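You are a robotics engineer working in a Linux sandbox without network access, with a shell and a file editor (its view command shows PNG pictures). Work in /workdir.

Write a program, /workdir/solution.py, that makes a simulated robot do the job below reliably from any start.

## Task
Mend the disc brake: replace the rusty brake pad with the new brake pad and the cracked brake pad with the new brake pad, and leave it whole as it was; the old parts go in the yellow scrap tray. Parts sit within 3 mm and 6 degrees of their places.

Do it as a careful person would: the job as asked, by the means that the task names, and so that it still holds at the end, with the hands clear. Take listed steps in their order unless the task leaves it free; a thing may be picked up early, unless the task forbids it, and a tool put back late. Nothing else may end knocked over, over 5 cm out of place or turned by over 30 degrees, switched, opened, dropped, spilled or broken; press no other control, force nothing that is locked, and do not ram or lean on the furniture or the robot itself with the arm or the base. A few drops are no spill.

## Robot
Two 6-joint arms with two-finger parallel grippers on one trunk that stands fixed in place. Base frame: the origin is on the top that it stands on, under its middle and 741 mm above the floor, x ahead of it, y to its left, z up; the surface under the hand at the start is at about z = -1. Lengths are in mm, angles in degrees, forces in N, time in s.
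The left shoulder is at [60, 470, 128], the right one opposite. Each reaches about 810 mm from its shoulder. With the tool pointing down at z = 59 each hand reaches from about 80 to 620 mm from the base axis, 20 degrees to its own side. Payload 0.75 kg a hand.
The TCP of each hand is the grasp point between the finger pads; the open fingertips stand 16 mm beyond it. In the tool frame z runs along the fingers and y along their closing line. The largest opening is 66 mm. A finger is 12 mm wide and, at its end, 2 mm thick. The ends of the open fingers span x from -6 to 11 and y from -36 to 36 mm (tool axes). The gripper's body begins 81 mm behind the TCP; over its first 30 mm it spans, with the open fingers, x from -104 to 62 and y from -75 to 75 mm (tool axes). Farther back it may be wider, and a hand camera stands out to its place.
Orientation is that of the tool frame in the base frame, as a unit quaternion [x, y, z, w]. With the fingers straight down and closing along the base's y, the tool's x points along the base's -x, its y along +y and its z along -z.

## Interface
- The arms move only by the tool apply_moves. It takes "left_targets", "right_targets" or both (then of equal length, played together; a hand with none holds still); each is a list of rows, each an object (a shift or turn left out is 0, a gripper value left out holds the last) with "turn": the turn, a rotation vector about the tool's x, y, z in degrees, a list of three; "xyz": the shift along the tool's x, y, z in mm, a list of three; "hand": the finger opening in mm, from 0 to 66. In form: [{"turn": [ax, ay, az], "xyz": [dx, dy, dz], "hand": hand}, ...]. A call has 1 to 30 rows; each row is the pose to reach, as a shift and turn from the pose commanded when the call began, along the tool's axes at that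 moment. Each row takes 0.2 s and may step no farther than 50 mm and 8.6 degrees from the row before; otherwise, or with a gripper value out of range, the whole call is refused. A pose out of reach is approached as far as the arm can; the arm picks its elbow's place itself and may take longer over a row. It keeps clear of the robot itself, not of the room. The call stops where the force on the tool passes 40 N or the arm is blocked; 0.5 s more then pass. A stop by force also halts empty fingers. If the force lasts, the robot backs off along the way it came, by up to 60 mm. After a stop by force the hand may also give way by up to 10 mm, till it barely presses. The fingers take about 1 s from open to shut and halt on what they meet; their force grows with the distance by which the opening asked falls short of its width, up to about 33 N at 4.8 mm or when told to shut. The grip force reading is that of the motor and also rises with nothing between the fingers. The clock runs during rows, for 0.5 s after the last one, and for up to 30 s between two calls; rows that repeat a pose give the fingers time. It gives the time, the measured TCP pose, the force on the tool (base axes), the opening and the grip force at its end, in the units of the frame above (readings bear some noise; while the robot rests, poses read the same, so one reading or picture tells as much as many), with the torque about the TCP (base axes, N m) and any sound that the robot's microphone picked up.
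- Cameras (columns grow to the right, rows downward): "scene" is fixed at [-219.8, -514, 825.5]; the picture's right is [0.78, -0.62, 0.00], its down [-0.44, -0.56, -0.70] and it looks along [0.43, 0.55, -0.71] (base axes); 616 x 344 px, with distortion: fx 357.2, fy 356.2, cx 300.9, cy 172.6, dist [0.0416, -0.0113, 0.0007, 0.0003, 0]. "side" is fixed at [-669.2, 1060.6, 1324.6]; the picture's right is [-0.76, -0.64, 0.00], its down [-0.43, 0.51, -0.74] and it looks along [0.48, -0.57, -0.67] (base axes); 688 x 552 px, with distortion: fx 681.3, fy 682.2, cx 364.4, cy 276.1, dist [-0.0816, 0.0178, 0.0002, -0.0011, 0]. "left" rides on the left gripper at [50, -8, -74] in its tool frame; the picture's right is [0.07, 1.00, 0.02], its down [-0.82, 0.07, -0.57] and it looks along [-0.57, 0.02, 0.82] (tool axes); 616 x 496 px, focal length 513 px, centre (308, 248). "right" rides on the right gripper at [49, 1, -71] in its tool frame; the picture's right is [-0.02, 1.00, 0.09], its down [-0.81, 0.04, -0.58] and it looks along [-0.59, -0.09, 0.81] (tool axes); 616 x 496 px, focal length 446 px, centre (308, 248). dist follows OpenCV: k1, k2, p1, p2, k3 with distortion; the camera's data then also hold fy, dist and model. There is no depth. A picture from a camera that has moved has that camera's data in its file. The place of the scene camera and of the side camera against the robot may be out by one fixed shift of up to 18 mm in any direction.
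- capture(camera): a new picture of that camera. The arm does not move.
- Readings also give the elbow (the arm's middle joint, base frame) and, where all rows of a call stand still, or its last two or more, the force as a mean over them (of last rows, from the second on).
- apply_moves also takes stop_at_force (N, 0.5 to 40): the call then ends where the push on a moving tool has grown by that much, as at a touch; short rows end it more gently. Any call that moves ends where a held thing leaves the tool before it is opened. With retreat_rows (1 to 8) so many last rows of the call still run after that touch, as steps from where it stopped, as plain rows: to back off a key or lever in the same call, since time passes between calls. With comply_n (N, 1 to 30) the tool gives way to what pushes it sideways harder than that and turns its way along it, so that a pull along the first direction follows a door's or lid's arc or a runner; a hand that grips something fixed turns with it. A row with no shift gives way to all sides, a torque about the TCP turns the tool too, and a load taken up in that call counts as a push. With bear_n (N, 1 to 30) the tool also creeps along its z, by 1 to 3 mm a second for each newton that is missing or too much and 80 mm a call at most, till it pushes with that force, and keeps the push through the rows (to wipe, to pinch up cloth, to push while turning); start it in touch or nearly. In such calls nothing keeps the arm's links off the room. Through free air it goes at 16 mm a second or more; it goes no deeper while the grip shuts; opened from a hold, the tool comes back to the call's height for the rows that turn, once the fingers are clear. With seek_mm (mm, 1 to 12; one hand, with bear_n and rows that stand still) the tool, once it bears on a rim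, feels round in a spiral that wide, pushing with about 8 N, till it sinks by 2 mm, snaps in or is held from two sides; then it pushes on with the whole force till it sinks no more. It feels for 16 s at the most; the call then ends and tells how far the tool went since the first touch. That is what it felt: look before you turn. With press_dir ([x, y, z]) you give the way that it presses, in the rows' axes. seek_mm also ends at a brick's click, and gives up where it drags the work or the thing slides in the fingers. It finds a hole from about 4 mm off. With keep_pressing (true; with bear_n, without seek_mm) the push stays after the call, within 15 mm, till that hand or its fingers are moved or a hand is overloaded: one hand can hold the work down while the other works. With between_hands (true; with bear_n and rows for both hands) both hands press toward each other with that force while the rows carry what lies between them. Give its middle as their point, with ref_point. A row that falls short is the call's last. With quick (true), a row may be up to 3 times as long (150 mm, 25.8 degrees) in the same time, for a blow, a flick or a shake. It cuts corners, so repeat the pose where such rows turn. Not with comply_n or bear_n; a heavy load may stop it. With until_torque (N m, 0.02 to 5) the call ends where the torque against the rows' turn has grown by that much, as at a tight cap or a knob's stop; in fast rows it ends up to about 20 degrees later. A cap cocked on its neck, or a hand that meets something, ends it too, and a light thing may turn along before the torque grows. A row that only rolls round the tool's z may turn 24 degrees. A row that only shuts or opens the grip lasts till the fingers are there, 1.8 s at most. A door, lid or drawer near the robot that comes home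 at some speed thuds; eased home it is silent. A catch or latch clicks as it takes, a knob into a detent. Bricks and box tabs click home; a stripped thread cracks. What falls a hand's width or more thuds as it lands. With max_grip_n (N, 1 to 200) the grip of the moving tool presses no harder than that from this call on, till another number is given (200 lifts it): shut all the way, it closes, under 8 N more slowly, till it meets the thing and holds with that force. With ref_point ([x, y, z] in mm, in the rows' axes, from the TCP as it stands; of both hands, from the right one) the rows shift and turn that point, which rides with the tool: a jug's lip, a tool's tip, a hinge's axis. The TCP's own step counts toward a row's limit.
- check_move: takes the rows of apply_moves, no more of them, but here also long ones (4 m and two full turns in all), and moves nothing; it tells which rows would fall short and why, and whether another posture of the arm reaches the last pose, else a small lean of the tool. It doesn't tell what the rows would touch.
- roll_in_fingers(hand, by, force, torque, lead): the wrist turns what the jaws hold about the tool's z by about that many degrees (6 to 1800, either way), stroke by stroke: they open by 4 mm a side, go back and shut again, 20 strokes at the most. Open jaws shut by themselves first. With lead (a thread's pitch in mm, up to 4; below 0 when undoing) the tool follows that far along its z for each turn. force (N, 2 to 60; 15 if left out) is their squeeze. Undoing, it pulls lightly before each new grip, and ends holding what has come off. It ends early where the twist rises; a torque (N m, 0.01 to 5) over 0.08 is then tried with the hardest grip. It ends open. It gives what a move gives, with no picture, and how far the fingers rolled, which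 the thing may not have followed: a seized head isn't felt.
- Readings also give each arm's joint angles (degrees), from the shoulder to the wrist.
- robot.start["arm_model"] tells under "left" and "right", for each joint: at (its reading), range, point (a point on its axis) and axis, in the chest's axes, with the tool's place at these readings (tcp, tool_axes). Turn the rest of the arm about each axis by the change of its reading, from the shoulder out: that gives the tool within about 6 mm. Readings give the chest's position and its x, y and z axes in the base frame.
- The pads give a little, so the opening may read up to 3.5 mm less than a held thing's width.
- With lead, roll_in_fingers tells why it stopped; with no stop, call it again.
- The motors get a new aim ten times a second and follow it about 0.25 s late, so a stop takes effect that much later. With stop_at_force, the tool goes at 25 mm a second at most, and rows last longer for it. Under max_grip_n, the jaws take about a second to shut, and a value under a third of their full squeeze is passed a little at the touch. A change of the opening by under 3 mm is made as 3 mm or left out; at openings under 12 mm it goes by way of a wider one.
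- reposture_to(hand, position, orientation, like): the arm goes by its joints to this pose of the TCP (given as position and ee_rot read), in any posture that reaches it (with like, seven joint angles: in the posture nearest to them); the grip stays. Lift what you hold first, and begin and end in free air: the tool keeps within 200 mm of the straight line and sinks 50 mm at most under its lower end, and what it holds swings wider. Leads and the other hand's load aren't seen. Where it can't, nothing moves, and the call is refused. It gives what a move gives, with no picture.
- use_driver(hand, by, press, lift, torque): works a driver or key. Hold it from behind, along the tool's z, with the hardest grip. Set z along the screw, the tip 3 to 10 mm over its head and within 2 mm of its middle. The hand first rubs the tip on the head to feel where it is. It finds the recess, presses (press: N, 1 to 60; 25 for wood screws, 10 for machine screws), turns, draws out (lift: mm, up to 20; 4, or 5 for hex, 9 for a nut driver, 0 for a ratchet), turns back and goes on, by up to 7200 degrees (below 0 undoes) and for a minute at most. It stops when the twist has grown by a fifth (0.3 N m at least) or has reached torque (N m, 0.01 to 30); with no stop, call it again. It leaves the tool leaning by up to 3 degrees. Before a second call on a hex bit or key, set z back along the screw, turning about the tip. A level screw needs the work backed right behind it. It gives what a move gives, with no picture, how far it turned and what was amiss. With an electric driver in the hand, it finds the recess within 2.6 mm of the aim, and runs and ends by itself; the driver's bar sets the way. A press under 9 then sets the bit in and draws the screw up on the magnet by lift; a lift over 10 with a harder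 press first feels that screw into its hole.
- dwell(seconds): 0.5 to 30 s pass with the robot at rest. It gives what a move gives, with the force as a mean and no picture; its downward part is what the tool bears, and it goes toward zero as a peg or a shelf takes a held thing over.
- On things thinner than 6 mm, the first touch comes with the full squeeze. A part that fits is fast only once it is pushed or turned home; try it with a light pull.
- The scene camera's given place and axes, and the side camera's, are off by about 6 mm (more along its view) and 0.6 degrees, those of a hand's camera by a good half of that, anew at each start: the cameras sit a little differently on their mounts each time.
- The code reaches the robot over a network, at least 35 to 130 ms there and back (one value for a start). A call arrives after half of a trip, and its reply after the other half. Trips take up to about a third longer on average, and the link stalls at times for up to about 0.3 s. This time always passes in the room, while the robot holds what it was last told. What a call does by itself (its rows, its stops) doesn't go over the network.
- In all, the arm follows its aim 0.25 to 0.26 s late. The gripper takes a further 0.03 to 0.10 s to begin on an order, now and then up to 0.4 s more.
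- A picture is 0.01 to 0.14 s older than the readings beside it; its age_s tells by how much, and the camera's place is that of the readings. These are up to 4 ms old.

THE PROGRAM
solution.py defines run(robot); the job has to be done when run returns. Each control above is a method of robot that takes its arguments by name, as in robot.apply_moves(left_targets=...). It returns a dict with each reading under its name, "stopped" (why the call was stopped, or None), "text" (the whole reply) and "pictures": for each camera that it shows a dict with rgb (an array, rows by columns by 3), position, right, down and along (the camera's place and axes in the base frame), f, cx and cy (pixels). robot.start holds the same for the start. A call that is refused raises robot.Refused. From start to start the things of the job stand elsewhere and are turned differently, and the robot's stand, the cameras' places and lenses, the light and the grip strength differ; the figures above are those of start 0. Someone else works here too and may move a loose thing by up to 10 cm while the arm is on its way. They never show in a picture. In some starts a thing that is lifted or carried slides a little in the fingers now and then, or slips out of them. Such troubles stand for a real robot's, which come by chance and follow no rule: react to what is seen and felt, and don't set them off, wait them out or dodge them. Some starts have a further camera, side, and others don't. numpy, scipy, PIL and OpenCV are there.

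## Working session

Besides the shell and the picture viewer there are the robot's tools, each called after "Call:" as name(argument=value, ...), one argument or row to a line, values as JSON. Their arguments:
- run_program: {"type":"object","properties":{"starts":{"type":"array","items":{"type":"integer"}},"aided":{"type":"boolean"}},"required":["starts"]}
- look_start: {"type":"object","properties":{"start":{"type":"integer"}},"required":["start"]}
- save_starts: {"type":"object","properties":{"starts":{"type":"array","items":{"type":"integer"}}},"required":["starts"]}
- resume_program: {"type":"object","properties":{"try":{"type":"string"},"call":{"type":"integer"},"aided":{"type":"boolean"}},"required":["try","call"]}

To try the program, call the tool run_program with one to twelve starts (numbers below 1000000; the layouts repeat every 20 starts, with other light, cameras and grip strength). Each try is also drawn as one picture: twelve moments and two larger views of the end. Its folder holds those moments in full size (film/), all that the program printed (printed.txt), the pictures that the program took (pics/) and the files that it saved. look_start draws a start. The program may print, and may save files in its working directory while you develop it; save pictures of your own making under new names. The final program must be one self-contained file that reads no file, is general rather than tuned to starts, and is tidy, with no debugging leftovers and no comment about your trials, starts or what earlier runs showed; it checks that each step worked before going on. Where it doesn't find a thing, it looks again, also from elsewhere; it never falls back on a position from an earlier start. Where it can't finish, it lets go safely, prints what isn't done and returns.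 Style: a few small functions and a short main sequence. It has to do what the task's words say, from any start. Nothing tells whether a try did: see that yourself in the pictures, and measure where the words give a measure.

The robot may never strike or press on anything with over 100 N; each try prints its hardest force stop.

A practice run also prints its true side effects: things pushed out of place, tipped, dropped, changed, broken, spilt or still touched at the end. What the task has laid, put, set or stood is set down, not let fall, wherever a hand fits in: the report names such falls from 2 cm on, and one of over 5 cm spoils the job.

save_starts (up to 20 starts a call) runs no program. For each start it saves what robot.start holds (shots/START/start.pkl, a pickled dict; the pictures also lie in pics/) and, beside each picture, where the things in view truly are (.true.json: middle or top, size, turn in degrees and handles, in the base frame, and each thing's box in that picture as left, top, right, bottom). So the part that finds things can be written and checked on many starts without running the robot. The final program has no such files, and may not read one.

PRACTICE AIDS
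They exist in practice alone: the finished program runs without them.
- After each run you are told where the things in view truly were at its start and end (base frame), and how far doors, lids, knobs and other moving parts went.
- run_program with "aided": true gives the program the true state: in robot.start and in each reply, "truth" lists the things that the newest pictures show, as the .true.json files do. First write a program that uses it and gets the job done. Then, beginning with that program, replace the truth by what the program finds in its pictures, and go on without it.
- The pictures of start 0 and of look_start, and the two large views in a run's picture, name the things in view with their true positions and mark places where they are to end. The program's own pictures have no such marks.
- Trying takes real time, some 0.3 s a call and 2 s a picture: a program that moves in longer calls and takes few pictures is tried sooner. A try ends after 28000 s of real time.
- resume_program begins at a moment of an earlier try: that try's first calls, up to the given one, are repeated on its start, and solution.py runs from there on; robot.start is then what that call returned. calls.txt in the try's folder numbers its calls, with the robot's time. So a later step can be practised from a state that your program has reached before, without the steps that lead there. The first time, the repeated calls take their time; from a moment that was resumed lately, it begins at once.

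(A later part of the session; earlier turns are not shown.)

View /workdir/pics/a.png

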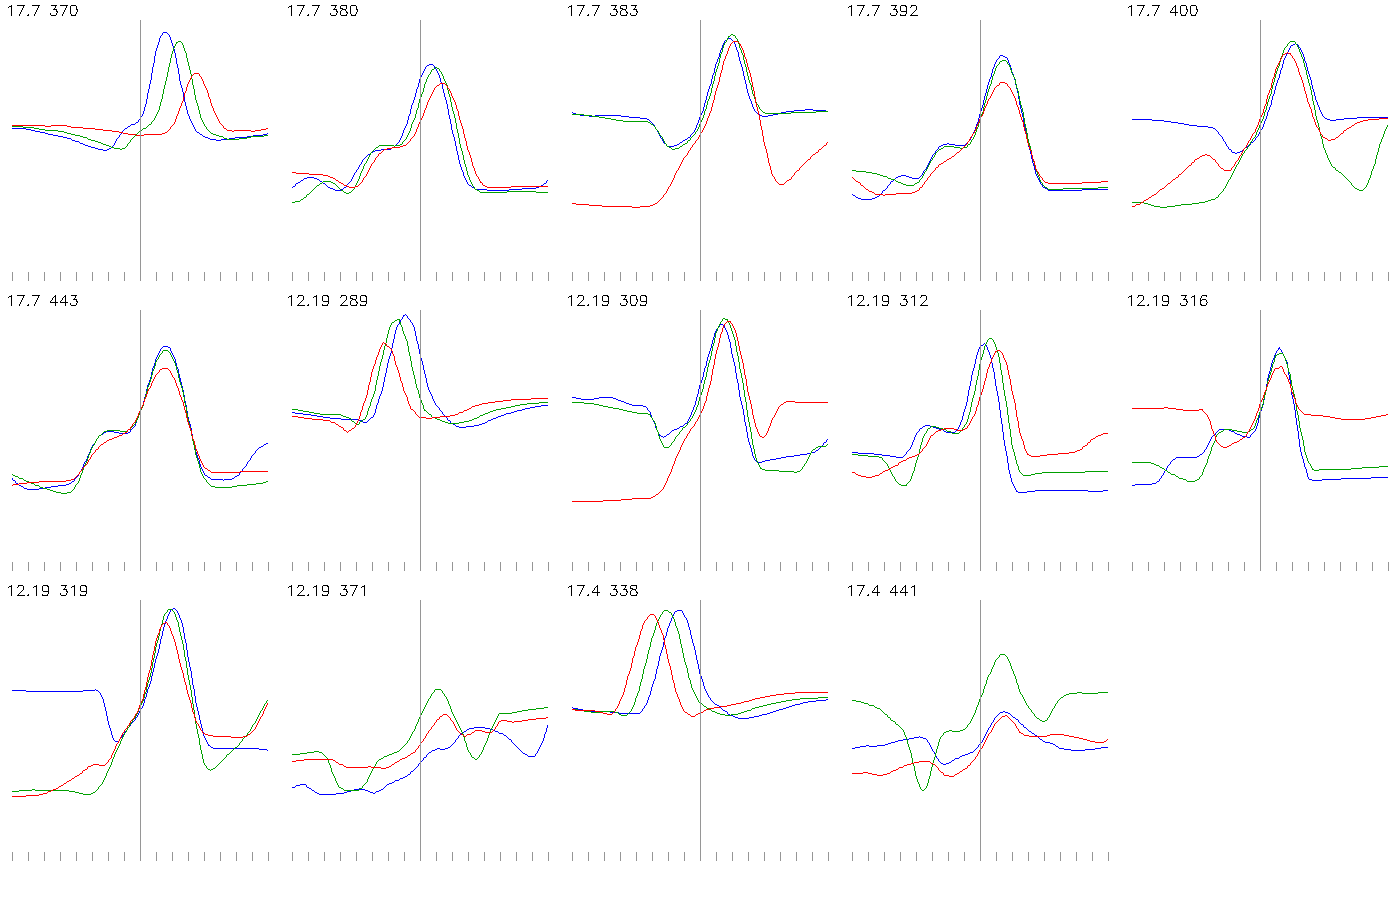

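```bash
cd /workdir; ls dev; wc -l dev/p*.py dev/dbg.py; cat dev/p1_geom.py dev/p2_shapes.py dev/p3_vision.py
```

```text
ba0.py
base0.py
build.sh
calls.py
caps.py
dbg.py
ed.py
fits.py
last.sh
lead.py
log.sh
mont.py
p1_geom.py
p2_shapes.py
p3_vision.py
p4_arm.py
p5_find.py
p6_hand.py
p7_job.py
show.py
t1.py
t2.py
t3.py
t4.py
t5.py
t6.py
t7.py
t8.py
t9.py
util.py
x1.py
x2.py
x3.py
zoom.py
   65 dev/p1_geom.py
  124 dev/p2_shapes.py
  175 dev/p3_vision.py
  179 dev/p4_arm.py
   52 dev/p5_find.py
  120 dev/p6_hand.py
  337 dev/p7_job.py
   39 dev/dbg.py
 1091 total
"""Mends a disc brake: cover off, pin out, old pads to the tray, new pads in, pin in, cover on.

Poses are 4 x 4 matrices, lengths mm, angles degrees. The brake's frame has its origin in the middle
of the caliper's top, x along the pin from head to tip, and z up.
"""
import functools
import time

import cv2
import numpy as np
from scipy.optimize import least_squares
from scipy.spatial import ConvexHull
from scipy.spatial.transform import Rotation

inv, norm = np.linalg.inv, np.linalg.norm


# ---------------------------------------------------------------- poses

def pose(shift=(0, 0, 0), turn=(0, 0, 0)):
    T = np.eye(4)
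    T[:3, :3] = cv2.Rodrigues(np.radians(np.array(turn, float)))[0]
    T[:3, 3] = shift
    return T


def at(x=0, y=0, z=0):
    return pose((x, y, z))


def rot(x=0, y=0, z=0):
    return pose(turn=(x, y, z))


def six(T):
    """Shift and rotation vector of a pose."""
    return np.r_[T[:3, 3], Rotation.from_matrix(T[:3, :3]).as_rotvec(degrees=True)]


def unsix(v):
    return pose(v[:3], v[3:])


def apply(T, points):
    return np.asarray(points, float) @ T[:3, :3].T + T[:3, 3]


def unit(v):
    return v / np.maximum(norm(v, axis=-1, keepdims=True), 1e-9)


def middle(T):
    return T[:3, 3]


def bearing(v):
    return np.degrees(np.arctan2(v[1], v[0]))


def gap(A, B):
    """The distance and the angle between two poses."""
    step = six(inv(A) @ B)
    return norm(step[:3]), norm(step[3:])


# ---------------------------------------------------------------- shapes

class Shape:
    """Convex solids with points along their edges. Blanks only hide things; lines are drawn on faces."""

    def __init__(self, solids, blanks=(), lines=(), scale=1.0, step=1.5, seams=True):
        self.planes, corners, edges = [], [], []
        for k, solid in enumerate([*solids, *blanks]):
            hull = ConvexHull(np.array(solid, float) * scale)
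            self.planes.append(np.unique(hull.equations.round(5), axis=0))
            if k < len(solids):
                for a, b in ((a, b) for a, near in enumerate(hull.neighbors) for b in near if a < b):
                    na, nb = hull.equations[[a, b], :3]
                    if na @ nb < 0.9999:
                        edges.append((*np.intersect1d(hull.simplices[a], hull.simplices[b]) + len(corners), na, nb))
                corners += list(hull.points)
        for line, normal in lines:
            edges += [(len(corners) + i, len(corners) + i + 1, normal, normal) for i in range(len(line) - 1)]
            corners += list(np.array(line, float) * scale)
        self.corners = np.array(corners)
        rows = []
        for i, j, na, nb in edges:
            a, b = self.corners[i], self.corners[j]
            n = int(np.clip(round(norm(b - a) / step), 1, 45))
            rows += [np.r_[a + (b - a) * t, unit(b - a), na, nb, i, j, t] for t in (np.arange(n) + 0.5) / n]
        rows = np.array(rows)
        self.points, self.ways, self.na, self.nb, self.ijt = np.split(rows if seams else rows[self.holds(rows[:, :3]) < 2], 5, axis=1)
        bend = (self.na * self.nb).sum(1)
        self.sharp = (bend < 0.88) | (bend > 0.9999)

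    def entries(self, eye, points):
        """For each solid, the share of the way from the eye to each point at which it is met (inf if not)."""
        shares = np.full((len(self.planes), len(points)), np.inf)
        for row, planes in zip(shares, self.planes):
            slope = (points - eye) @ planes[:, :3].T + 1e-9
            t = -(planes[:, :3] @ eye + planes[:, 3]) / slope
            first = np.where(slope < 0, t, 0).max(1, initial=0)
            np.copyto(row, first, where=first < np.where(slope > 0, t, 1).min(1, initial=1))
        return shares

    def hides(self, eye, points):
        return (self.entries(eye, points) < 1).any(0)

    def holds(self, points):
        """For each point, in how many of the solids it lies."""
        return sum((points @ planes[:, :3].T + planes[:, 3] < 0.05).all(1) for planes in self.planes)

    def outline(self, eye):
        """Indices of the edge points that show from the eye."""
        to_eye = unit(eye - self.points)
        a, b = (self.na * to_eye).sum(1) > 0, (self.nb * to_eye).sum(1) > 0
        i = np.flatnonzero((a ^ b) | (a & b & self.sharp))
        return i[~self.hides(eye, self.points[i] + 0.6 * to_eye[i] + 0.05 * (self.na[i] + self.nb[i]))]


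def box(x, y, z):
    """Corners of a box; each span is a pair, or one number for a half width."""
    x, y, z = (s if np.ndim(s) else (-s, s) for s in (x, y, z))
    return [(a, b, c) for a in x for b in y for c in z]


def slab(x, half):
    """A prism along x, from the half of its (y, z) profile."""
    return [(a, s * y, z) for a in x for s in (-1, 1) for y, z in half]


def rod(x, radius, y=0.0, z=0.0, sides=20):
    """A prism or cone along x, with a corner on top."""
    angles = np.arange(sides) * 2 * np.pi / sides
    return [(a, y + r * np.sin(t), z + r * np.cos(t)) for a, r in zip(x, np.broadcast_to(radius, len(x))) for t in angles]


def square(x, y, z):
    """The outline of a level rectangle, as a line of a Shape."""
    return [(-x, -y, z), (x, -y, z), (x, y, z), (-x, y, z), (-x, -y, z)], (0, 0, 1)


@functools.lru_cache
def finger_shapes(opening):
    """The fingers in the tool frame: their outline as the hand's camera sees it, and their bulk."""
    def pair(points):
        return [(np.array(points) + [0, opening / 2, 0]) * [1, s, 1] for s in (-1, 1)]

    rim = [(-13.75, 2.88, -25), (-1.36, 0, 16), (8.6, 0, 16), (8.6, 1.5, 16), (17.32, 18.04, -25)]
    middle = box((-14.7, 18.6), (2, 19), (-25,))
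    bulk = [middle + box((-2.2, 9.4), (-0.7, 2.2), (16.7,)), middle + box((-24, 21.5), (4.5, 31), (-42, -62)),
            box((10, 22.3), (4.5, 30), (-37.5, -60))]
    return (Shape([], lines=[(line, (0.6, 0, -0.8)) for line in pair(rim)], step=0.5),
            Shape([solid for points in bulk for solid in pair(points)], step=10))


def caliper_shape(s):
    """The caliper with its disc and base plate."""
    body = slab((-40.7, 40.7), [(50.4, 0), (60, -10), (60, -36.1), (38.5, -52.7)])
    plate = box(67.6, 140, (-136, -127.2))
    disc = slab((-4.9, 4.9), [(108.2 * np.cos(t), 108.2 * (np.sin(t) - 1)) for t in np.radians(np.arange(0, 90, 6))])
    pistons = [rod((k * 40.7, k * 49.5), 21.8, z=-26.9, sides=32) for k in (-1, 1)]
    bosses = [rod((k * 25, k * 34.8), 8.7, z=9.5) for k in (-1, 1)]
    bolts = [rod((-45, -40.7), 7, k * 47.5, -24, 8) for k in (-1, 1)]
    rails = [box(19, (k * 28.5, k * 32), (0, 4)) for k in (-1, 1)]
    bracket, nipple, hub = box((47, 55), 45, (-127.2, -20)), box((27, 35), (-52.5, -44.5), (0, 11.5)), rod((-30, 0), 58, 0, -126, 12)
    window = [([(k * 20.5, -27.5, 0), (k * 20.5, 27.5, 0)], (0, 0, 1)) for k in (-1, 1)]
    return Shape([body, plate, disc, *pistons, *bosses], [*bolts, *rails, bracket, nipple, hub], window, s)


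def cover_shape(s):
    return Shape([box(23.6, 35.6, (0, 33))], lines=[square(21.2, 14.8, 33), (square(21.2, 33.2, 0)[0], (0, 0, -1))], scale=s)


def pin_shape(s):
    head, neck = rod((-59.6, -44.1), 8.3, z=9.5, sides=6), rod((-44.1, -34.8), 4.3, z=9.5)
    return Shape([head, neck, rod((-34.8, 34, 38.7), (3, 3, 1.2), z=9.5)], scale=s, step=0.7)


def pad_shape(s):
    x = (-19.73, -15.26)
    tab = slab(x, [(10.7, -2.3), (10.7, 50.8), (7.8, 54.9)])
    back = slab(x, [(25.4, -1.3), (27.3, -3.2), (27.3, -38.5), (25.4, -40.5)])
    lining = box((x[1], -5.6), 26.4, (-39.5, -5.4))
    hole = [([(a, y, z + 8.6) for y, z, _ in square(3.9, 3.9, 0)[0]], (k, 0, 0)) for a, k in zip(x, (-1, 1))]
    groove = [([(-5.6, y, -39.5), (-5.6, y, -5.4)], (1, 0, 0)) for y in (-0.8, 0.8)]
    return Shape([tab, back, lining], lines=hole + groove, scale=s, step=1.0, seams=False)


# ---------------------------------------------------------------- fitting shapes to pictures

class View:
    """A picture, free of distortion, with its camera's pose and the screens [(shape, pose)] that stand in it."""

    def __init__(self, picture):
        self.f, self.centre = picture["f"], np.array([picture["cx"] - 0.5, picture["cy"] - 0.5])
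        self.rgb = np.ascontiguousarray(picture["rgb"], np.uint8)
        if "dist" in picture:
            lens = np.array([[self.f, 0, self.centre[0]], [0, self.f, self.centre[1]], [0, 0, 1]])
            given = lens * [1, picture.get("fy", self.f) / self.f, 1]
            self.rgb = cv2.undistort(self.rgb, given, np.array(picture["dist"], float), None, lens)
        self.pose, self.screens = at(*picture["position"]), []
        self.pose[:3, :3] = Rotation.from_matrix(np.c_[picture["right"], picture["down"], picture["along"]]).as_matrix()
        self.size = np.array(self.rgb.shape[1::-1])
        self.smooth = np.sqrt(cv2.GaussianBlur(self.rgb.astype(np.float32), (0, 0), 0.8) + 8) * 16
        self.grain = 0.5 + float(np.median(norm(self.smooth[:, 2:] - self.smooth[:, :-2], axis=2))) / 2
        self.maps = {}

    def project(self, points):
        points = (points - middle(self.pose)) @ self.pose[:3, :3]
        return points[..., :2] / np.maximum(points[..., 2:], 1) * self.f + self.centre

    def rays(self, pixels, depth):
        """The points that pixels show at a depth."""
        return apply(self.pose, np.c_[(np.reshape(pixels, (-1, 2)) - self.centre) / self.f, np.ones(np.size(pixels) // 2)] * depth)

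    def cast(self, pixels, height):
        """Where the rays through pixels come down to a height."""
        eye = self.pose[2, 3]
        return self.rays(pixels, (eye - height) / np.maximum(eye - self.rays(pixels, 1)[:, 2:], 0.05))

    def sample(self, pixels):
        return cv2.remap(self.smooth, pixels.astype(np.float32), None, cv2.INTER_LINEAR, borderMode=cv2.BORDER_REPLICATE)

    def hidden(self, points, screens):
        behind = np.zeros(len(points), bool)
        for shape, T in screens:
            behind[~behind] = shape.hides(apply(inv(T), middle(self.pose)), apply(inv(T), points[~behind]))
        return behind

    def clear(self, screens):
        """The mask of what lies beside some screens."""
        grid = np.mgrid[2:self.size[0]:4, 2:self.size[1]:4].T
        hidden = self.hidden(self.rays(grid, 1500), screens).reshape(grid.shape[:2]).astype(np.uint8)
        return cv2.resize(cv2.dilate(hidden, None), self.size.tolist()) == 0

    def outline(self, parts, X, screens=(), margin=-4):
        """The visible edge points of parts [(shape, pose)] of a body at X, and their directions, in its frame."""
        found, eye = [], middle(self.pose)
        for k, (shape, T) in enumerate(parts):
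            i = shape.outline(apply(inv(X @ T), eye))
            points = apply(X @ T, shape.points[i])
            pixels = self.project(points)
            keep = (pixels > -margin).all(1) & (pixels < self.size - 1 + margin).all(1)
            others = [(s, X @ U) for n, (s, U) in enumerate(parts) if n != k]
            keep[keep] = ~self.hidden((points + 0.6 * unit(eye - points))[keep], [*others, *screens, *self.screens])
            found.append(np.c_[apply(T, shape.points[i[keep]]), shape.ways[i[keep]] @ T[:3, :3].T])
            found[-1] = np.c_[found[-1], np.full(keep.sum(), k), i[keep]] #D
        found = np.vstack(found)
        self.ids = found[:, 6:].astype(int) #D
        return found[:, :3], found[:, 3:6]

    def normals(self, X, points, ways):
        along = unit(self.project(apply(X, points + 0.2 * ways)) - self.project(apply(X, points)))
        return along[:, ::-1] * [1, -1]

    def crossings(self, pixels, normals, reach):
        """Where edges of the picture cross each normal, and how clear they are (0 to 1)."""
        t = np.arange(-reach - 2, reach + 3.0)
        line = pixels[:, None] + t[None, :, None] * normals[:, None]
        side = (normals[:, ::-1] * [1, -1])[:, None]
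        a, b, c = (self.sample(line + k * side) for k in (-2, 0, 2))
        mean = (a + b + c) / 3
        g = norm(mean[:, 2:] - mean[:, :-2], axis=2) / 2
        lo, mid, hi = g[:, :-2], g[:, 1:-1], g[:, 2:]
        clear = np.maximum(mid - 0.8 * self.grain - norm(a - c, axis=2)[:, 2:-2] / 4, 0) * ((mid >= lo) & (mid > hi))
        return t[2:-2] + np.clip(0.5 * (hi - lo) / np.maximum(2 * mid - lo - hi, 1e-3), -1, 1), clear / (clear + 1.5 * self.grain)

    def edge_maps(self, cell):
        """For eight directions, how near each cell of the picture is to an edge of that direction."""
        if cell not in self.maps:
            soft = cv2.GaussianBlur(self.smooth, (0, 0), 0.9)
            gy, gx = np.gradient(soft, axis=(0, 1))
            maps = []
            for t in np.arange(8) * np.pi / 8:
                g = norm(gx * np.cos(t) + gy * np.sin(t), axis=2) - 2 * norm(gy * np.cos(t) - gx * np.sin(t), axis=2)
                g = np.maximum(g - 0.3 * self.grain, 0).astype(np.float32)
                g = cv2.dilate(g / (g + 1.5 * self.grain), np.ones((cell | 1, cell | 1), np.uint8))
                maps.append(cv2.GaussianBlur(g, (0, 0), 0.6 * cell)[::cell, ::cell])
            self.maps[cell] = np.array(maps) - 0.7 * np.mean(maps, axis=0)
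        return self.maps[cell]


class Fit:
    """The pose of a body, drawn from a guess onto the edges in some views.

    spread is the guess's uncertainty along and about the axes of pivot, by default the base's at the body's middle.
    """

    def __init__(self, views, parts, guess, spread, pivot=None, screens=()):
        self.views, self.parts, self.screens = views, parts, screens
        self.pivot = at(*apply(guess @ parts[0][1], parts[0][0].corners.mean(0))) if pivot is None else pivot
        self.body, self.spread = inv(self.pivot) @ guess, np.array(spread, float)
        self.change, self.score, self.share, self.count = np.zeros(6), -1e9, 0.0, 0

    def placed(self, change):
        return self.pivot @ unsix(change * self.spread) @ self.body

    @property
    def pose(self):
        return self.placed(self.change)

    def slopes(self, view, change, points):
        pixels = view.project(apply(self.placed(change), points))
        moved = [view.project(apply(self.placed(change + 0.01 * e), points)) for e in np.eye(6)]
        return pixels, (np.stack(moved, axis=2) - pixels[..., None]) / 0.01

    def refine(self, change=None, widths=(5, 3, 2, 1.2, 0.8)):
        """Descends from one start, and keeps the result if it is the best so far."""
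        change = self.change if change is None else change
        for k, width in enumerate(widths):
            X, rows = self.placed(change), []
            if k % 2 == 0:
                outlines = [view.outline(self.parts, X, self.screens) for view in self.views]
            for view, (points, ways) in zip(self.views, outlines):
                if len(points) > 11:
                    normals, (pixels, slopes) = view.normals(X, points, ways), self.slopes(view, change, points)
                    rows.append((np.einsum("nc,nck->nk", normals, slopes), *view.crossings(pixels, normals, int(3 * width + 2))))
            if not rows:
                return self
            (slopes, where, clear), step = map(np.vstack, zip(*rows)), np.zeros(6)
            for _ in range(8):
                pull = clear * np.exp(-0.5 * ((where - (slopes @ step)[:, None]) / width) ** 2)
                weight = pull.max(1) / (1 + width ** 2)
                misses = (pull * where).sum(1) / (pull.sum(1) + 1e-9)
                step = np.linalg.solve(slopes.T @ (slopes * weight[:, None]) + np.eye(6), slopes.T @ (weight * misses) - change)
            change = change + step
        score = (pull.max(1) - 0.12).sum() - 2 * change @ change
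        if score > self.score:
            self.change, self.score, self.count, self.share = change, score, len(pull), (pull.max(1) > 0.2).mean()
        return self

    def slide(self, change, cell, weights=1.0):
        """Slides one outline over the first view, whose cells have weights; gives the two best matches as (match, change)."""
        view, X = self.views[0], self.placed(change)
        points, ways = view.outline(self.parts, X, self.screens, margin=20)
        if len(points) < 12:
            return
        every = len(points) // 250 + 1
        points, ways, maps = points[::every], ways[::every], view.edge_maps(cell) * weights
        pixels, slopes = self.slopes(view, change, points)
        slope, turns = slopes.mean(0), np.round(bearing(view.normals(X, points, ways).T) / 22.5).astype(int) % 8
        r = int(np.clip(2.5 * norm(slope, axis=1).max(), 6, 150) / cell)
        padded = np.pad(maps, ((0, 0), (2 * r + 1, 2 * r + 1), (2 * r + 1, 2 * r + 1)))
        cells = np.round((pixels - slope @ change) / cell).astype(int)
        cells = np.clip(cells, -r - 1, np.array(maps.shape[:0:-1]) + r) + r + 1
        match = every * sum(padded[t, v:v + 2 * r + 1, u:u + 2 * r + 1] for t, (u, v) in zip(turns, cells))
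        for _ in range(2):
            (v, u), best = np.unravel_index(match.argmax(), match.shape), change
            for _ in range(2):
                now = view.project(apply(self.placed(best), points)).mean(0) - pixels.mean(0)
                best = best + np.linalg.pinv(slope, 0.02) @ (np.array([u - r, v - r]) * cell - slope @ change - now)
            yield match[v, u] - 0.5 * best @ best, best
            match[max(v - 3, 0):v + 4, max(u - 3, 0):u + 5] = -1e9

    def search(self, tries=8, starts=4, cell=3):
        """Slides the outlines of several likely poses over the first view, and refines the best matches."""
        changes = [np.zeros(6), *np.random.default_rng(0).normal(size=(tries - 1, 6)) * 0.9]
        matches = sorted((match for change in changes for match in self.slide(change, cell)), key=lambda m: -m[0])
        for _, change in matches[:starts]:
            self.refine(change, (7, 5, 3, 2, 1.2, 0.8))
        return self.refine()
```

```bash
cd /workdir; cat dev/p4_arm.py dev/p5_find.py dev/p6_hand.py
```

```text
# ---------------------------------------------------------------- the arms

DOWN, UP = rot(y=180), np.array([0, 0, 1.0])
OPEN = 66.0
UPPER_ARM, FOREARM, HAND = (59.55, 300.0), 300.0, 199.8
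JOINT_RANGE = np.array([(-170, 170), (-98, 66), (30, 172), (-170, 170), (12, 122), (-170, 170)])
STIFFNESS = np.array([1.3, 4.2, 3.9, 1.2, 1.3, 0.3])  # N m per degree
STICK = np.array([0.05, 0.05, 0.07, 0.12, 0.1, 0.25])  # smaller errors of a joint are left alone
SLACK = np.array([3.5, 3.5, 3.5, 6, 6, 8])  # so much lead with no force to match: the robot has dropped the command


class Trouble(Exception):
    """A step did not work out."""


def aim(x, y, z, heading, tilt):
    """A pose of the tool whose fingers point down, tilted toward a heading, with the camera behind them."""
    return at(x, y, z) @ rot(z=heading) @ rot(y=-tilt) @ DOWN


class Arm:
    """Moves one soft arm. Joint angles are as read; offsets and trim turn them into true poses of the tool."""

    def __init__(self, robot, side):
        self.robot, self.side = robot, side
        self.shoulder = np.add(robot.start["arm_model"][side]["point"][1], np.round(robot.start["chest position"]))
        self.offsets, self.trim = np.zeros(6), at()
        self.lag = np.outer((-1, 1), (0.3, 0.6, 0.5, 0.2, 0.25, 0.3))  # the command's lead, going back and forth
        self.command = self.read(robot.start)

    def read(self, reply):
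        T = at(*reply[self.side + "_position"])
        T[:3, :3] = Rotation.from_quat(reply[self.side + "_ee_rot"]).as_matrix()
        self.q, self.opening = self.inverse(T), reply[self.side + "_grip_width"]
        self.force = np.array(reply[self.side + "_force"])
        return T

    def forward(self, q):
        return (at(*self.shoulder) @ rot(z=q[0]) @ rot(y=q[1]) @ pose((UPPER_ARM[0], 0, UPPER_ARM[1]), (0, q[2], 0))
                @ pose((0, 0, FOREARM), (0, 0, q[3])) @ rot(y=q[4]) @ pose((0, 0, HAND), (0, 0, q[5])))

    def inverse(self, T):
        x, y, z = apply(T, (0, 0, -HAND)) - self.shoulder
        a, b, crook = norm(UPPER_ARM), FOREARM, np.arctan2(*UPPER_ARM)
        d = np.clip(norm((x, y, z)), 10, a + b - 1e-6)
        lift = np.arctan2(np.hypot(x, y), z) - np.arccos((d * d + a * a - b * b) / (2 * a * d)) - crook
        q = np.degrees([np.arctan2(y, x), lift, np.arccos((d * d - a * a - b * b) / (2 * a * b)) + crook])
        R = inv(rot(z=q[0]) @ rot(y=q[1] + q[2])) @ T
        wrist = np.arctan2([R[1, 2], np.hypot(R[0, 2], R[1, 2]), R[2, 1]], [R[0, 2], R[2, 2], -R[2, 0]])
        return np.r_[q, np.degrees(wrist)]

    def tool(self, q):
        return self.forward(q + self.offsets) @ self.trim

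    def joints(self, T):
        return self.inverse(T @ inv(self.trim)) - self.offsets

    @property
    def pose(self):
        return self.tool(self.q)

    def room(self, *poses):
        """The least that any joint has left to its limit at these poses."""
        q = np.array([self.joints(T) for T in poses])
        return min((q - JOINT_RANGE[:, 0]).min(), (JOINT_RANGE[:, 1] - q).min())

    def wind_up(self, q, force):
        """How far the joints' commands must lead for the tool to push with this force."""
        levers = np.array([middle(self.tool(q + 0.1 * e) - self.tool(q)) for e in np.eye(6)]) / np.radians(0.1) / 1000
        return levers @ force / STIFFNESS

    def send(self, path, hand=None):
        """Commands a path of joint angles; False if the robot stopped early."""
        poses = [self.command]
        for q in path:
            last, step = poses[-1], six(inv(poses[-1]) @ self.forward(q))
            n = int(max(norm(step[:3]) / 45, norm(step[3:]) / 8)) + 1
            poses += [last @ unsix(step * k / n) for k in range(1, n + 1)]
        for first in range(1, len(poses), 20):
            chunk = poses[first:first + 20]
            steps = [six(inv(self.command) @ T).tolist() for T in chunk]
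            rows = [{"xyz": s[:3], "turn": s[3:], **({} if hand is None else {"hand": float(hand)})} for s in steps]
            reply = self.robot.apply_moves(**{self.side + "_targets": rows})
            reached = self.read(reply)
            slack = (self.inverse(chunk[-1]) - self.q + self.wind_up(self.q, self.force) + 180) % 360 - 180
            if reply["stopped"] or (abs(slack) > SLACK).any():
                print('  !! slack', self.robot.n, slack) #D
                self.command = reached
                return False
            self.command = chunk[-1]
        return True

    def near(self, T):
        """Joint angles within their ranges that put the tool at the place of a pose, turned as much like it as can be."""
        outward = unit(np.cross(T[:3, 2], middle(T) - self.shoulder))
        leaning = (self.joints(pose(middle(T), outward * angle) @ at(*-middle(T)) @ T) for angle in range(0, 90, 2))
        q = next((q for q in leaning if q[2] > JOINT_RANGE[2, 0] and q[4] < JOINT_RANGE[4, 1]), None)
        if q is None:
            raise Trouble(f"the {self.side} arm does not reach")
        for _ in range(6):
            free, q = q, np.clip(q, *(JOINT_RANGE + (-3, 3)).T)
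            if (q == free).all():
                break
            q = q + (self.joints(at(*middle(T - self.tool(q))) @ self.tool(q)) - q + 180) % 360 - 180
        return np.clip(q, *(JOINT_RANGE + (-3, 3)).T)

    def glide(self, goal, pace=30.0, via=(), force=None, hand=None, urge=0.0):
        """Goes to a pose along straight lines, with each joint's command led against its friction and a force."""
        points = np.array([middle(self.pose), *via, middle(goal)])
        marks = np.cumsum(np.r_[0, norm(np.diff(points, axis=0), axis=1)])
        start, turn = self.q, self.near(goal) - self.q
        n = int(max(marks[-1] / pace, abs(turn).max() / 7)) + 1
        path = []
        for t in np.arange(1, n + 1) / n:
            T = self.tool(start + turn * t)
            T[:3, 3] = [np.interp(t * marks[-1], marks, c) for c in points.T]
            path.append(self.near(T))
        way, commands = np.zeros(6), []
        for before, q in zip([start, *path], path):
            way = np.clip(way + (q - before) / STICK, -1, 1)
            lead = self.lag.mean(0) + way ** 3 * (np.ptp(self.lag, axis=0) / 2 + urge)
            commands.append(q + lead + (0 if force is None else self.wind_up(q, force)))
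        went = self.send(commands, hand)
        if went and force is None:
            for j in np.flatnonzero((abs(way) == 1) & ((n > 1) | (way * (self.q - start) > 0.1))):
                miss = np.clip((commands[-1] - self.q)[j] - self.lag[int(way[j] > 0), j], -0.6, 0.6)
                self.lag[:, j] += miss * np.array((0.2, 0.45) if way[j] > 0 else (0.45, 0.2))
            self.lag = np.sort(self.lag, axis=0)
        return went

    def go(self, goal, within=0.7, pace=30.0, via=(), hand=None, point=(0, 0, 0), loose=(0, 0, 0)):
        """Goes through free air as near to a pose as it can, and corrects until a point of the tool is there.

        An error along the direction loose counts less.
        """
        if self.room(goal) < -3: print('  !! beyond range', self.joints(goal)) #D
        goal, urge, loose = self.tool(self.near(goal)), np.zeros(6), np.array(loose)
        for k in range(12):
            before = self.joints(goal) - self.q
            if not self.glide(goal, pace, () if k else via, hand=hand, urge=urge):
                raise Trouble(f"the {self.side} arm was stopped")
            stuck = (abs(before) > STICK) & ((self.joints(goal) - self.q) * np.sign(before) > 0.6 * abs(before))
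            urge = np.where(stuck, np.minimum(urge + 0.07, 0.4), 0)
            off = apply(self.pose, point) - apply(goal, point)
            if max(norm(off - 0.6 * loose * (off @ loose)), 0.9 * gap(goal, self.pose)[1]) < within * (1 + 0.06 * k):
                break
        else: print('  !! go left', off, gap(goal, self.pose)[1]) #D

    def travel(self, goal, height=0.0, within=6.0, hand=None):
        """Goes to a pose by rising, crossing at no less than a height, and sinking."""
        height = max(height, self.pose[2, 3], goal[2, 3])
        self.go(goal, within, 35, [(*T[:2, 3], height) for T in (self.pose, goal)], hand)

    def rest(self, hand=None, rows=1):
        """Stays where it is, with no strain on the joints."""
        self.send([self.q + self.lag.mean(0)] * rows, hand)

    def fingers(self, opening):
        self.rest(opening, 5)

    def shove(self, way, length, most, step=5.0, start=None):
        """Goes along a line against what resists it, with no more force than most; returns how far it got."""
        start = self.pose if start is None else start
        reach = done = middle(self.pose - start) @ way
        stalls = 0
        while done < length - 1 and stalls < 2:
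            give = middle(self.tool(self.q + self.wind_up(self.q, way)) - self.pose) @ way
            ahead = min(done + step, length)
            reach = min(max(reach, done) + step, ahead + most * give)
            force = max(reach - ahead, 0) / give
            self.glide(at(*way * ahead) @ start, step / 2 + 0.1, force=way * force)
            gain = middle(self.pose - start) @ way - done
            done += gain
            stalls += force > most - 0.01 and gain < 0.5
            print('   shove', self.robot.n, round(force, 1), round(done, 1), middle(self.pose - start) - way * done, six(self.pose @ inv(start))[3:], self.force, self.opening) #D
        self.rest()
        return done


# ---------------------------------------------------------------- colours

# least and most hue (degrees), saturation, and brightness against the bench
RED, BLUE = ((-50, 25), (0.45, 1), (0.3, 9)), ((195, 260), (0.35, 1), (0.3, 9))
YELLOW, BRASS = ((31, 70), (0.5, 1), (0.4, 9)), ((24, 65), (0.35, 1), (0.3, 9))
RUST, GREY = ((5, 31), (0.38, 1), (0.1, 9)), ((-60, 300), (0, 0.3), (0, 1.35))


@functools.lru_cache(4)
def coloured(view, colour):
    """The mask of a colour in a view, whose greyish parts give the white balance; screens are left out."""
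    rgb = cv2.GaussianBlur(view.rgb.astype(np.float32), (0, 0), 1.0) + 1
    clear = view.clear(view.screens)
    grey = rgb[clear & (rgb.min(2) > 0.7 * rgb.max(2))]
    hsv = cv2.cvtColor(rgb / (np.median(grey, axis=0) if len(grey) else 120), cv2.COLOR_RGB2HSV)
    hsv[..., 0] = (hsv[..., 0] + 60) % 360 - 60
    return cv2.inRange(hsv, *np.array(colour, np.float32).T.copy()) * clear


def overlap(view, part, X, screens):
    """How well the coloured solids of a part at X cover the patch of that colour round it (0 to 1)."""
    corners = view.project(apply(X, part.shape.corners))
    (left, top), (right, bottom) = np.clip([corners.min(0) - 8, corners.max(0) + 8], 0, view.size).astype(int)
    pixels = np.mgrid[left:right:2, top:bottom:2].reshape(2, -1).T
    eye, points = middle(view.pose), view.rays(pixels, 1500)
    shares = part.shape.entries(apply(inv(X), eye), apply(inv(X), points))
    expected = (shares.min(0) < 1) & (shares.argmin(0) < part.tinted)
    expected &= ~view.hidden(eye + (points - eye) * shares.min(0, initial=1)[:, None], [*screens, *view.screens])
    seen = coloured(view, part.colour)[pixels[:, 1], pixels[:, 0]] > 0
    astray = 0 if part.colour is GREY else (seen & ~expected & ~view.hidden(points, screens)).sum()
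    return (expected & seen).sum() / (expected.sum() + 0.6 * astray + 10)


def merit(fit, part):
    """How surely a fit shows a part, by its edges and its colour; 0 if either speaks against it."""
    fill = max(overlap(view, part, fit.pose, fit.screens) for view in fit.views)
    fit.fill = fill #D
    sure = fill > 0.45 and fit.count > 190 and fit.share > (0.65 if part.colour is GREY else 0.48)
    return sure * max(fit.score, 0) * fit.share * fill


def blobs(view, colour, height, width, screens=()):
    """The outlines of patches of a colour that are roughly so wide at a height, likeliest first."""
    found = []
    for contour in cv2.findContours(coloured(view, colour) * view.clear(screens), cv2.RETR_EXTERNAL, cv2.CHAIN_APPROX_NONE)[0]:
        points = view.cast(contour, height)
        size = np.sqrt(cv2.contourArea(points[:, :2].astype(np.float32))) / width
        if 0.3 < size < 2.5 and (abs(points.mean(0)[:2] - (300, 0)) < (330, 620)).all():
            found.append((abs(np.log(size)), points))
    return [points for _, points in sorted(found, key=lambda f: f[0])]


# ---------------------------------------------------------------- hands and parts

PINCH = at(-3.6, 0, -12)  # from the middle of the fingertips to the tool's frame
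POCKET = Shape([box(70, 70, (-20, 27))], step=100)  # a rack may hide so much of a standing pad
GRIPPER = Shape([box(25, 75, (-111, -81)), box((-104, 62), 20, (-111, -81)), box((40, 68), 25, (-81, -66)),
                 box(35, 35, (-220, -111))], step=10)


class Hand(Arm):
    """An arm with its camera, whose place on the gripper is measured from the fingers' outline."""

    def __init__(self, robot, side):
        super().__init__(robot, side)
        view = View(robot.start["pictures"][side])
        fit = Fit([view], [(finger_shapes(self.opening)[0], at())], self.pose, (2, 2, 4, 0.25, 0.25, 0.25), view.pose).search()
        self.bracket, self.camera = inv(self.pose) @ view.pose, inv(fit.pose) @ view.pose
        self.load = self.held = self.width = None  # the part in hand, its pose in the tool's frame, its width

    def view(self):
        time.sleep(0.3)
        view = View(self.robot.capture(camera=self.side)["pictures"][self.side])
        self.q = self.inverse(view.pose @ inv(self.bracket))
        return self.mounted(view)

    def mounted(self, view):
        view.pose, view.screens = self.pose @ self.camera, self.screens()
        return view

    def screens(self):
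        """The fingers and what they hold, as (shape, pose)."""
        return [(finger_shapes(self.opening)[1], self.pose)] + ([(self.load.shape, self.pose @ self.held)] if self.load else [])

    def bearing(self, point):
        return bearing(point - self.shoulder)

    def look(self, point, distance, dip, heading=None, roll=0.0, height=0.0):
        """Goes to view a point from a heading and dip, or from as near to that dip as the arm can."""
        heading = self.bearing(point) if heading is None else heading
        lens = rot(z=roll) @ at(z=-distance) @ rot(y=25) @ at(*-middle(self.camera))
        poses = [aim(*point, heading, 90 - dip + change) @ lens for change in sorted(range(-20, 50, 4), key=abs)]
        self.travel(max(poses, key=lambda T: min(self.room(T), 2)), height, 12, None if self.load else OPEN)
        return self.view()

    def retire(self):
        """Goes up and to its own side, out of the other hand's way."""
        side = np.sign(self.shoulder[1])
        self.travel(aim(*self.shoulder + (160, -190 * side, 200), -50 * side, 10), within=25)

    def send(self, path, hand=None):
        went = super().send(path, hand)
        if self.load and self.opening < self.width - 3.5:
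            raise Trouble(f"the {self.unload().name} left the fingers")
        return went

    def unload(self):
        part, self.load = self.load, None
        if part:
            part.pose = self.pose @ self.held
        return part

    def let_go(self, wider=20):
        """Opens the fingers and draws them back."""
        self.unload()
        self.fingers(min(self.opening + wider, OPEN))
        self.go(at(z=15) @ self.pose @ at(z=-35), 8, 12)


class Part:
    """A part of the brake at a scale. Its frame is the brake's while it sits in a seat that is not turned.

    Each kind tells: way and depth, how it comes out of its seat; tight, over how much of that depth it resists;
    tinted, how many of its solids have its colour; patch and size, where these are; rests, how it can lie;
    pinches, where the fingertips take it, as (point, turn, width, opening); pushes, likewise, where they press it home.
    """

    way, tinted, pushes = UP, 1, []

    def __init__(self, name, colour, scale, turn=0):
        self.name, self.colour, self.seat = name, colour, rot(z=turn)
        self.shape, self.depth = self.model(scale), self.depth * scale
        self.grips = [(at(*np.multiply(point, scale)) @ way @ PINCH, width * scale, opening) for point, way, width, opening in self.pinches]
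        self.presses = [(at(*np.multiply(point, scale)) @ way @ PINCH, opening) for point, way, opening in self.pushes]
        self.pose, self.seated, self.gripped = None, False, 0

    def centre(self, T=None):
        return apply(self.pose if T is None else T, (self.shape.corners.min(0) + self.shape.corners.max(0)) / 2)

    def lying(self, point, turn):
        """Its pose when it rests on a point, turned so."""
        return at(*(point - np.r_[self.centre(turn)[:2], apply(turn, self.shape.corners)[:, 2].min()])) @ turn


def lean(heading, tilt):
    return aim(0, 0, 0, heading, tilt)


class Cover(Part):
    model, depth, tight, patch, size = staticmethod(cover_shape), 55, 7, (0, 0, 17), 62
    rests = [at(), rot(x=90), rot(x=180), rot(y=-90)]
    pinches = [((0, 0, 26), lean(heading, tilt), 47.2, OPEN) for tilt in (25, 45, -45) for heading in (90, -90)]
    pinches += [((0, 0, 14), lean(heading, tilt), 47.2, OPEN) for tilt in (135, -135) for heading in (90, -90)]
    pinches += [((15, 27 * k, 16.5), lean(180 + 45 * k, 90) @ rot(z=roll), 33, 52) for k in (-1, 1) for roll in (90, -90)]
    pushes = [((0, 0, 37), lean(heading, 0), 46) for heading in (0, 180)]


class Pin(Part):
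    model, depth, tight, patch, size = staticmethod(pin_shape), 73.5, 50, (-52, 0, 9.5), 17
    way, rests = np.array([-1.0, 0, 0]), [rot(y=3) @ rot(x=-30)]
    pinches = [((-52, 0.75, 8.2), rot(x=30) @ lean(heading, 0), 16.2, 36) for heading in (0, 180)]
    pinches += [((-52, 0, 17), lean(90, 0), 17, 22)]
    pushes = [((-64.5, 2 * k, 6), rot(x=25 * k) @ lean(0, 17), 4) for k in (1, -1)]


class Pad(Part):
    model, depth, tight, patch, size, tinted = staticmethod(pad_shape), 40.5, 4, (-17.5, 0, 0), 45, 2
    rests = [at(), rot(y=90), rot(y=-90)]
    pinches = [((-17.5, 0, 41), lean(heading, tilt), 4.5, 26) for tilt in (25, 35, 45) for heading in (90, -90)]
    pinches += [((-17.5, 0, 45), lean(heading, tilt) @ at(z=-4), 21.4, 40) for tilt in (55, -55) for heading in (0, 180)]
```

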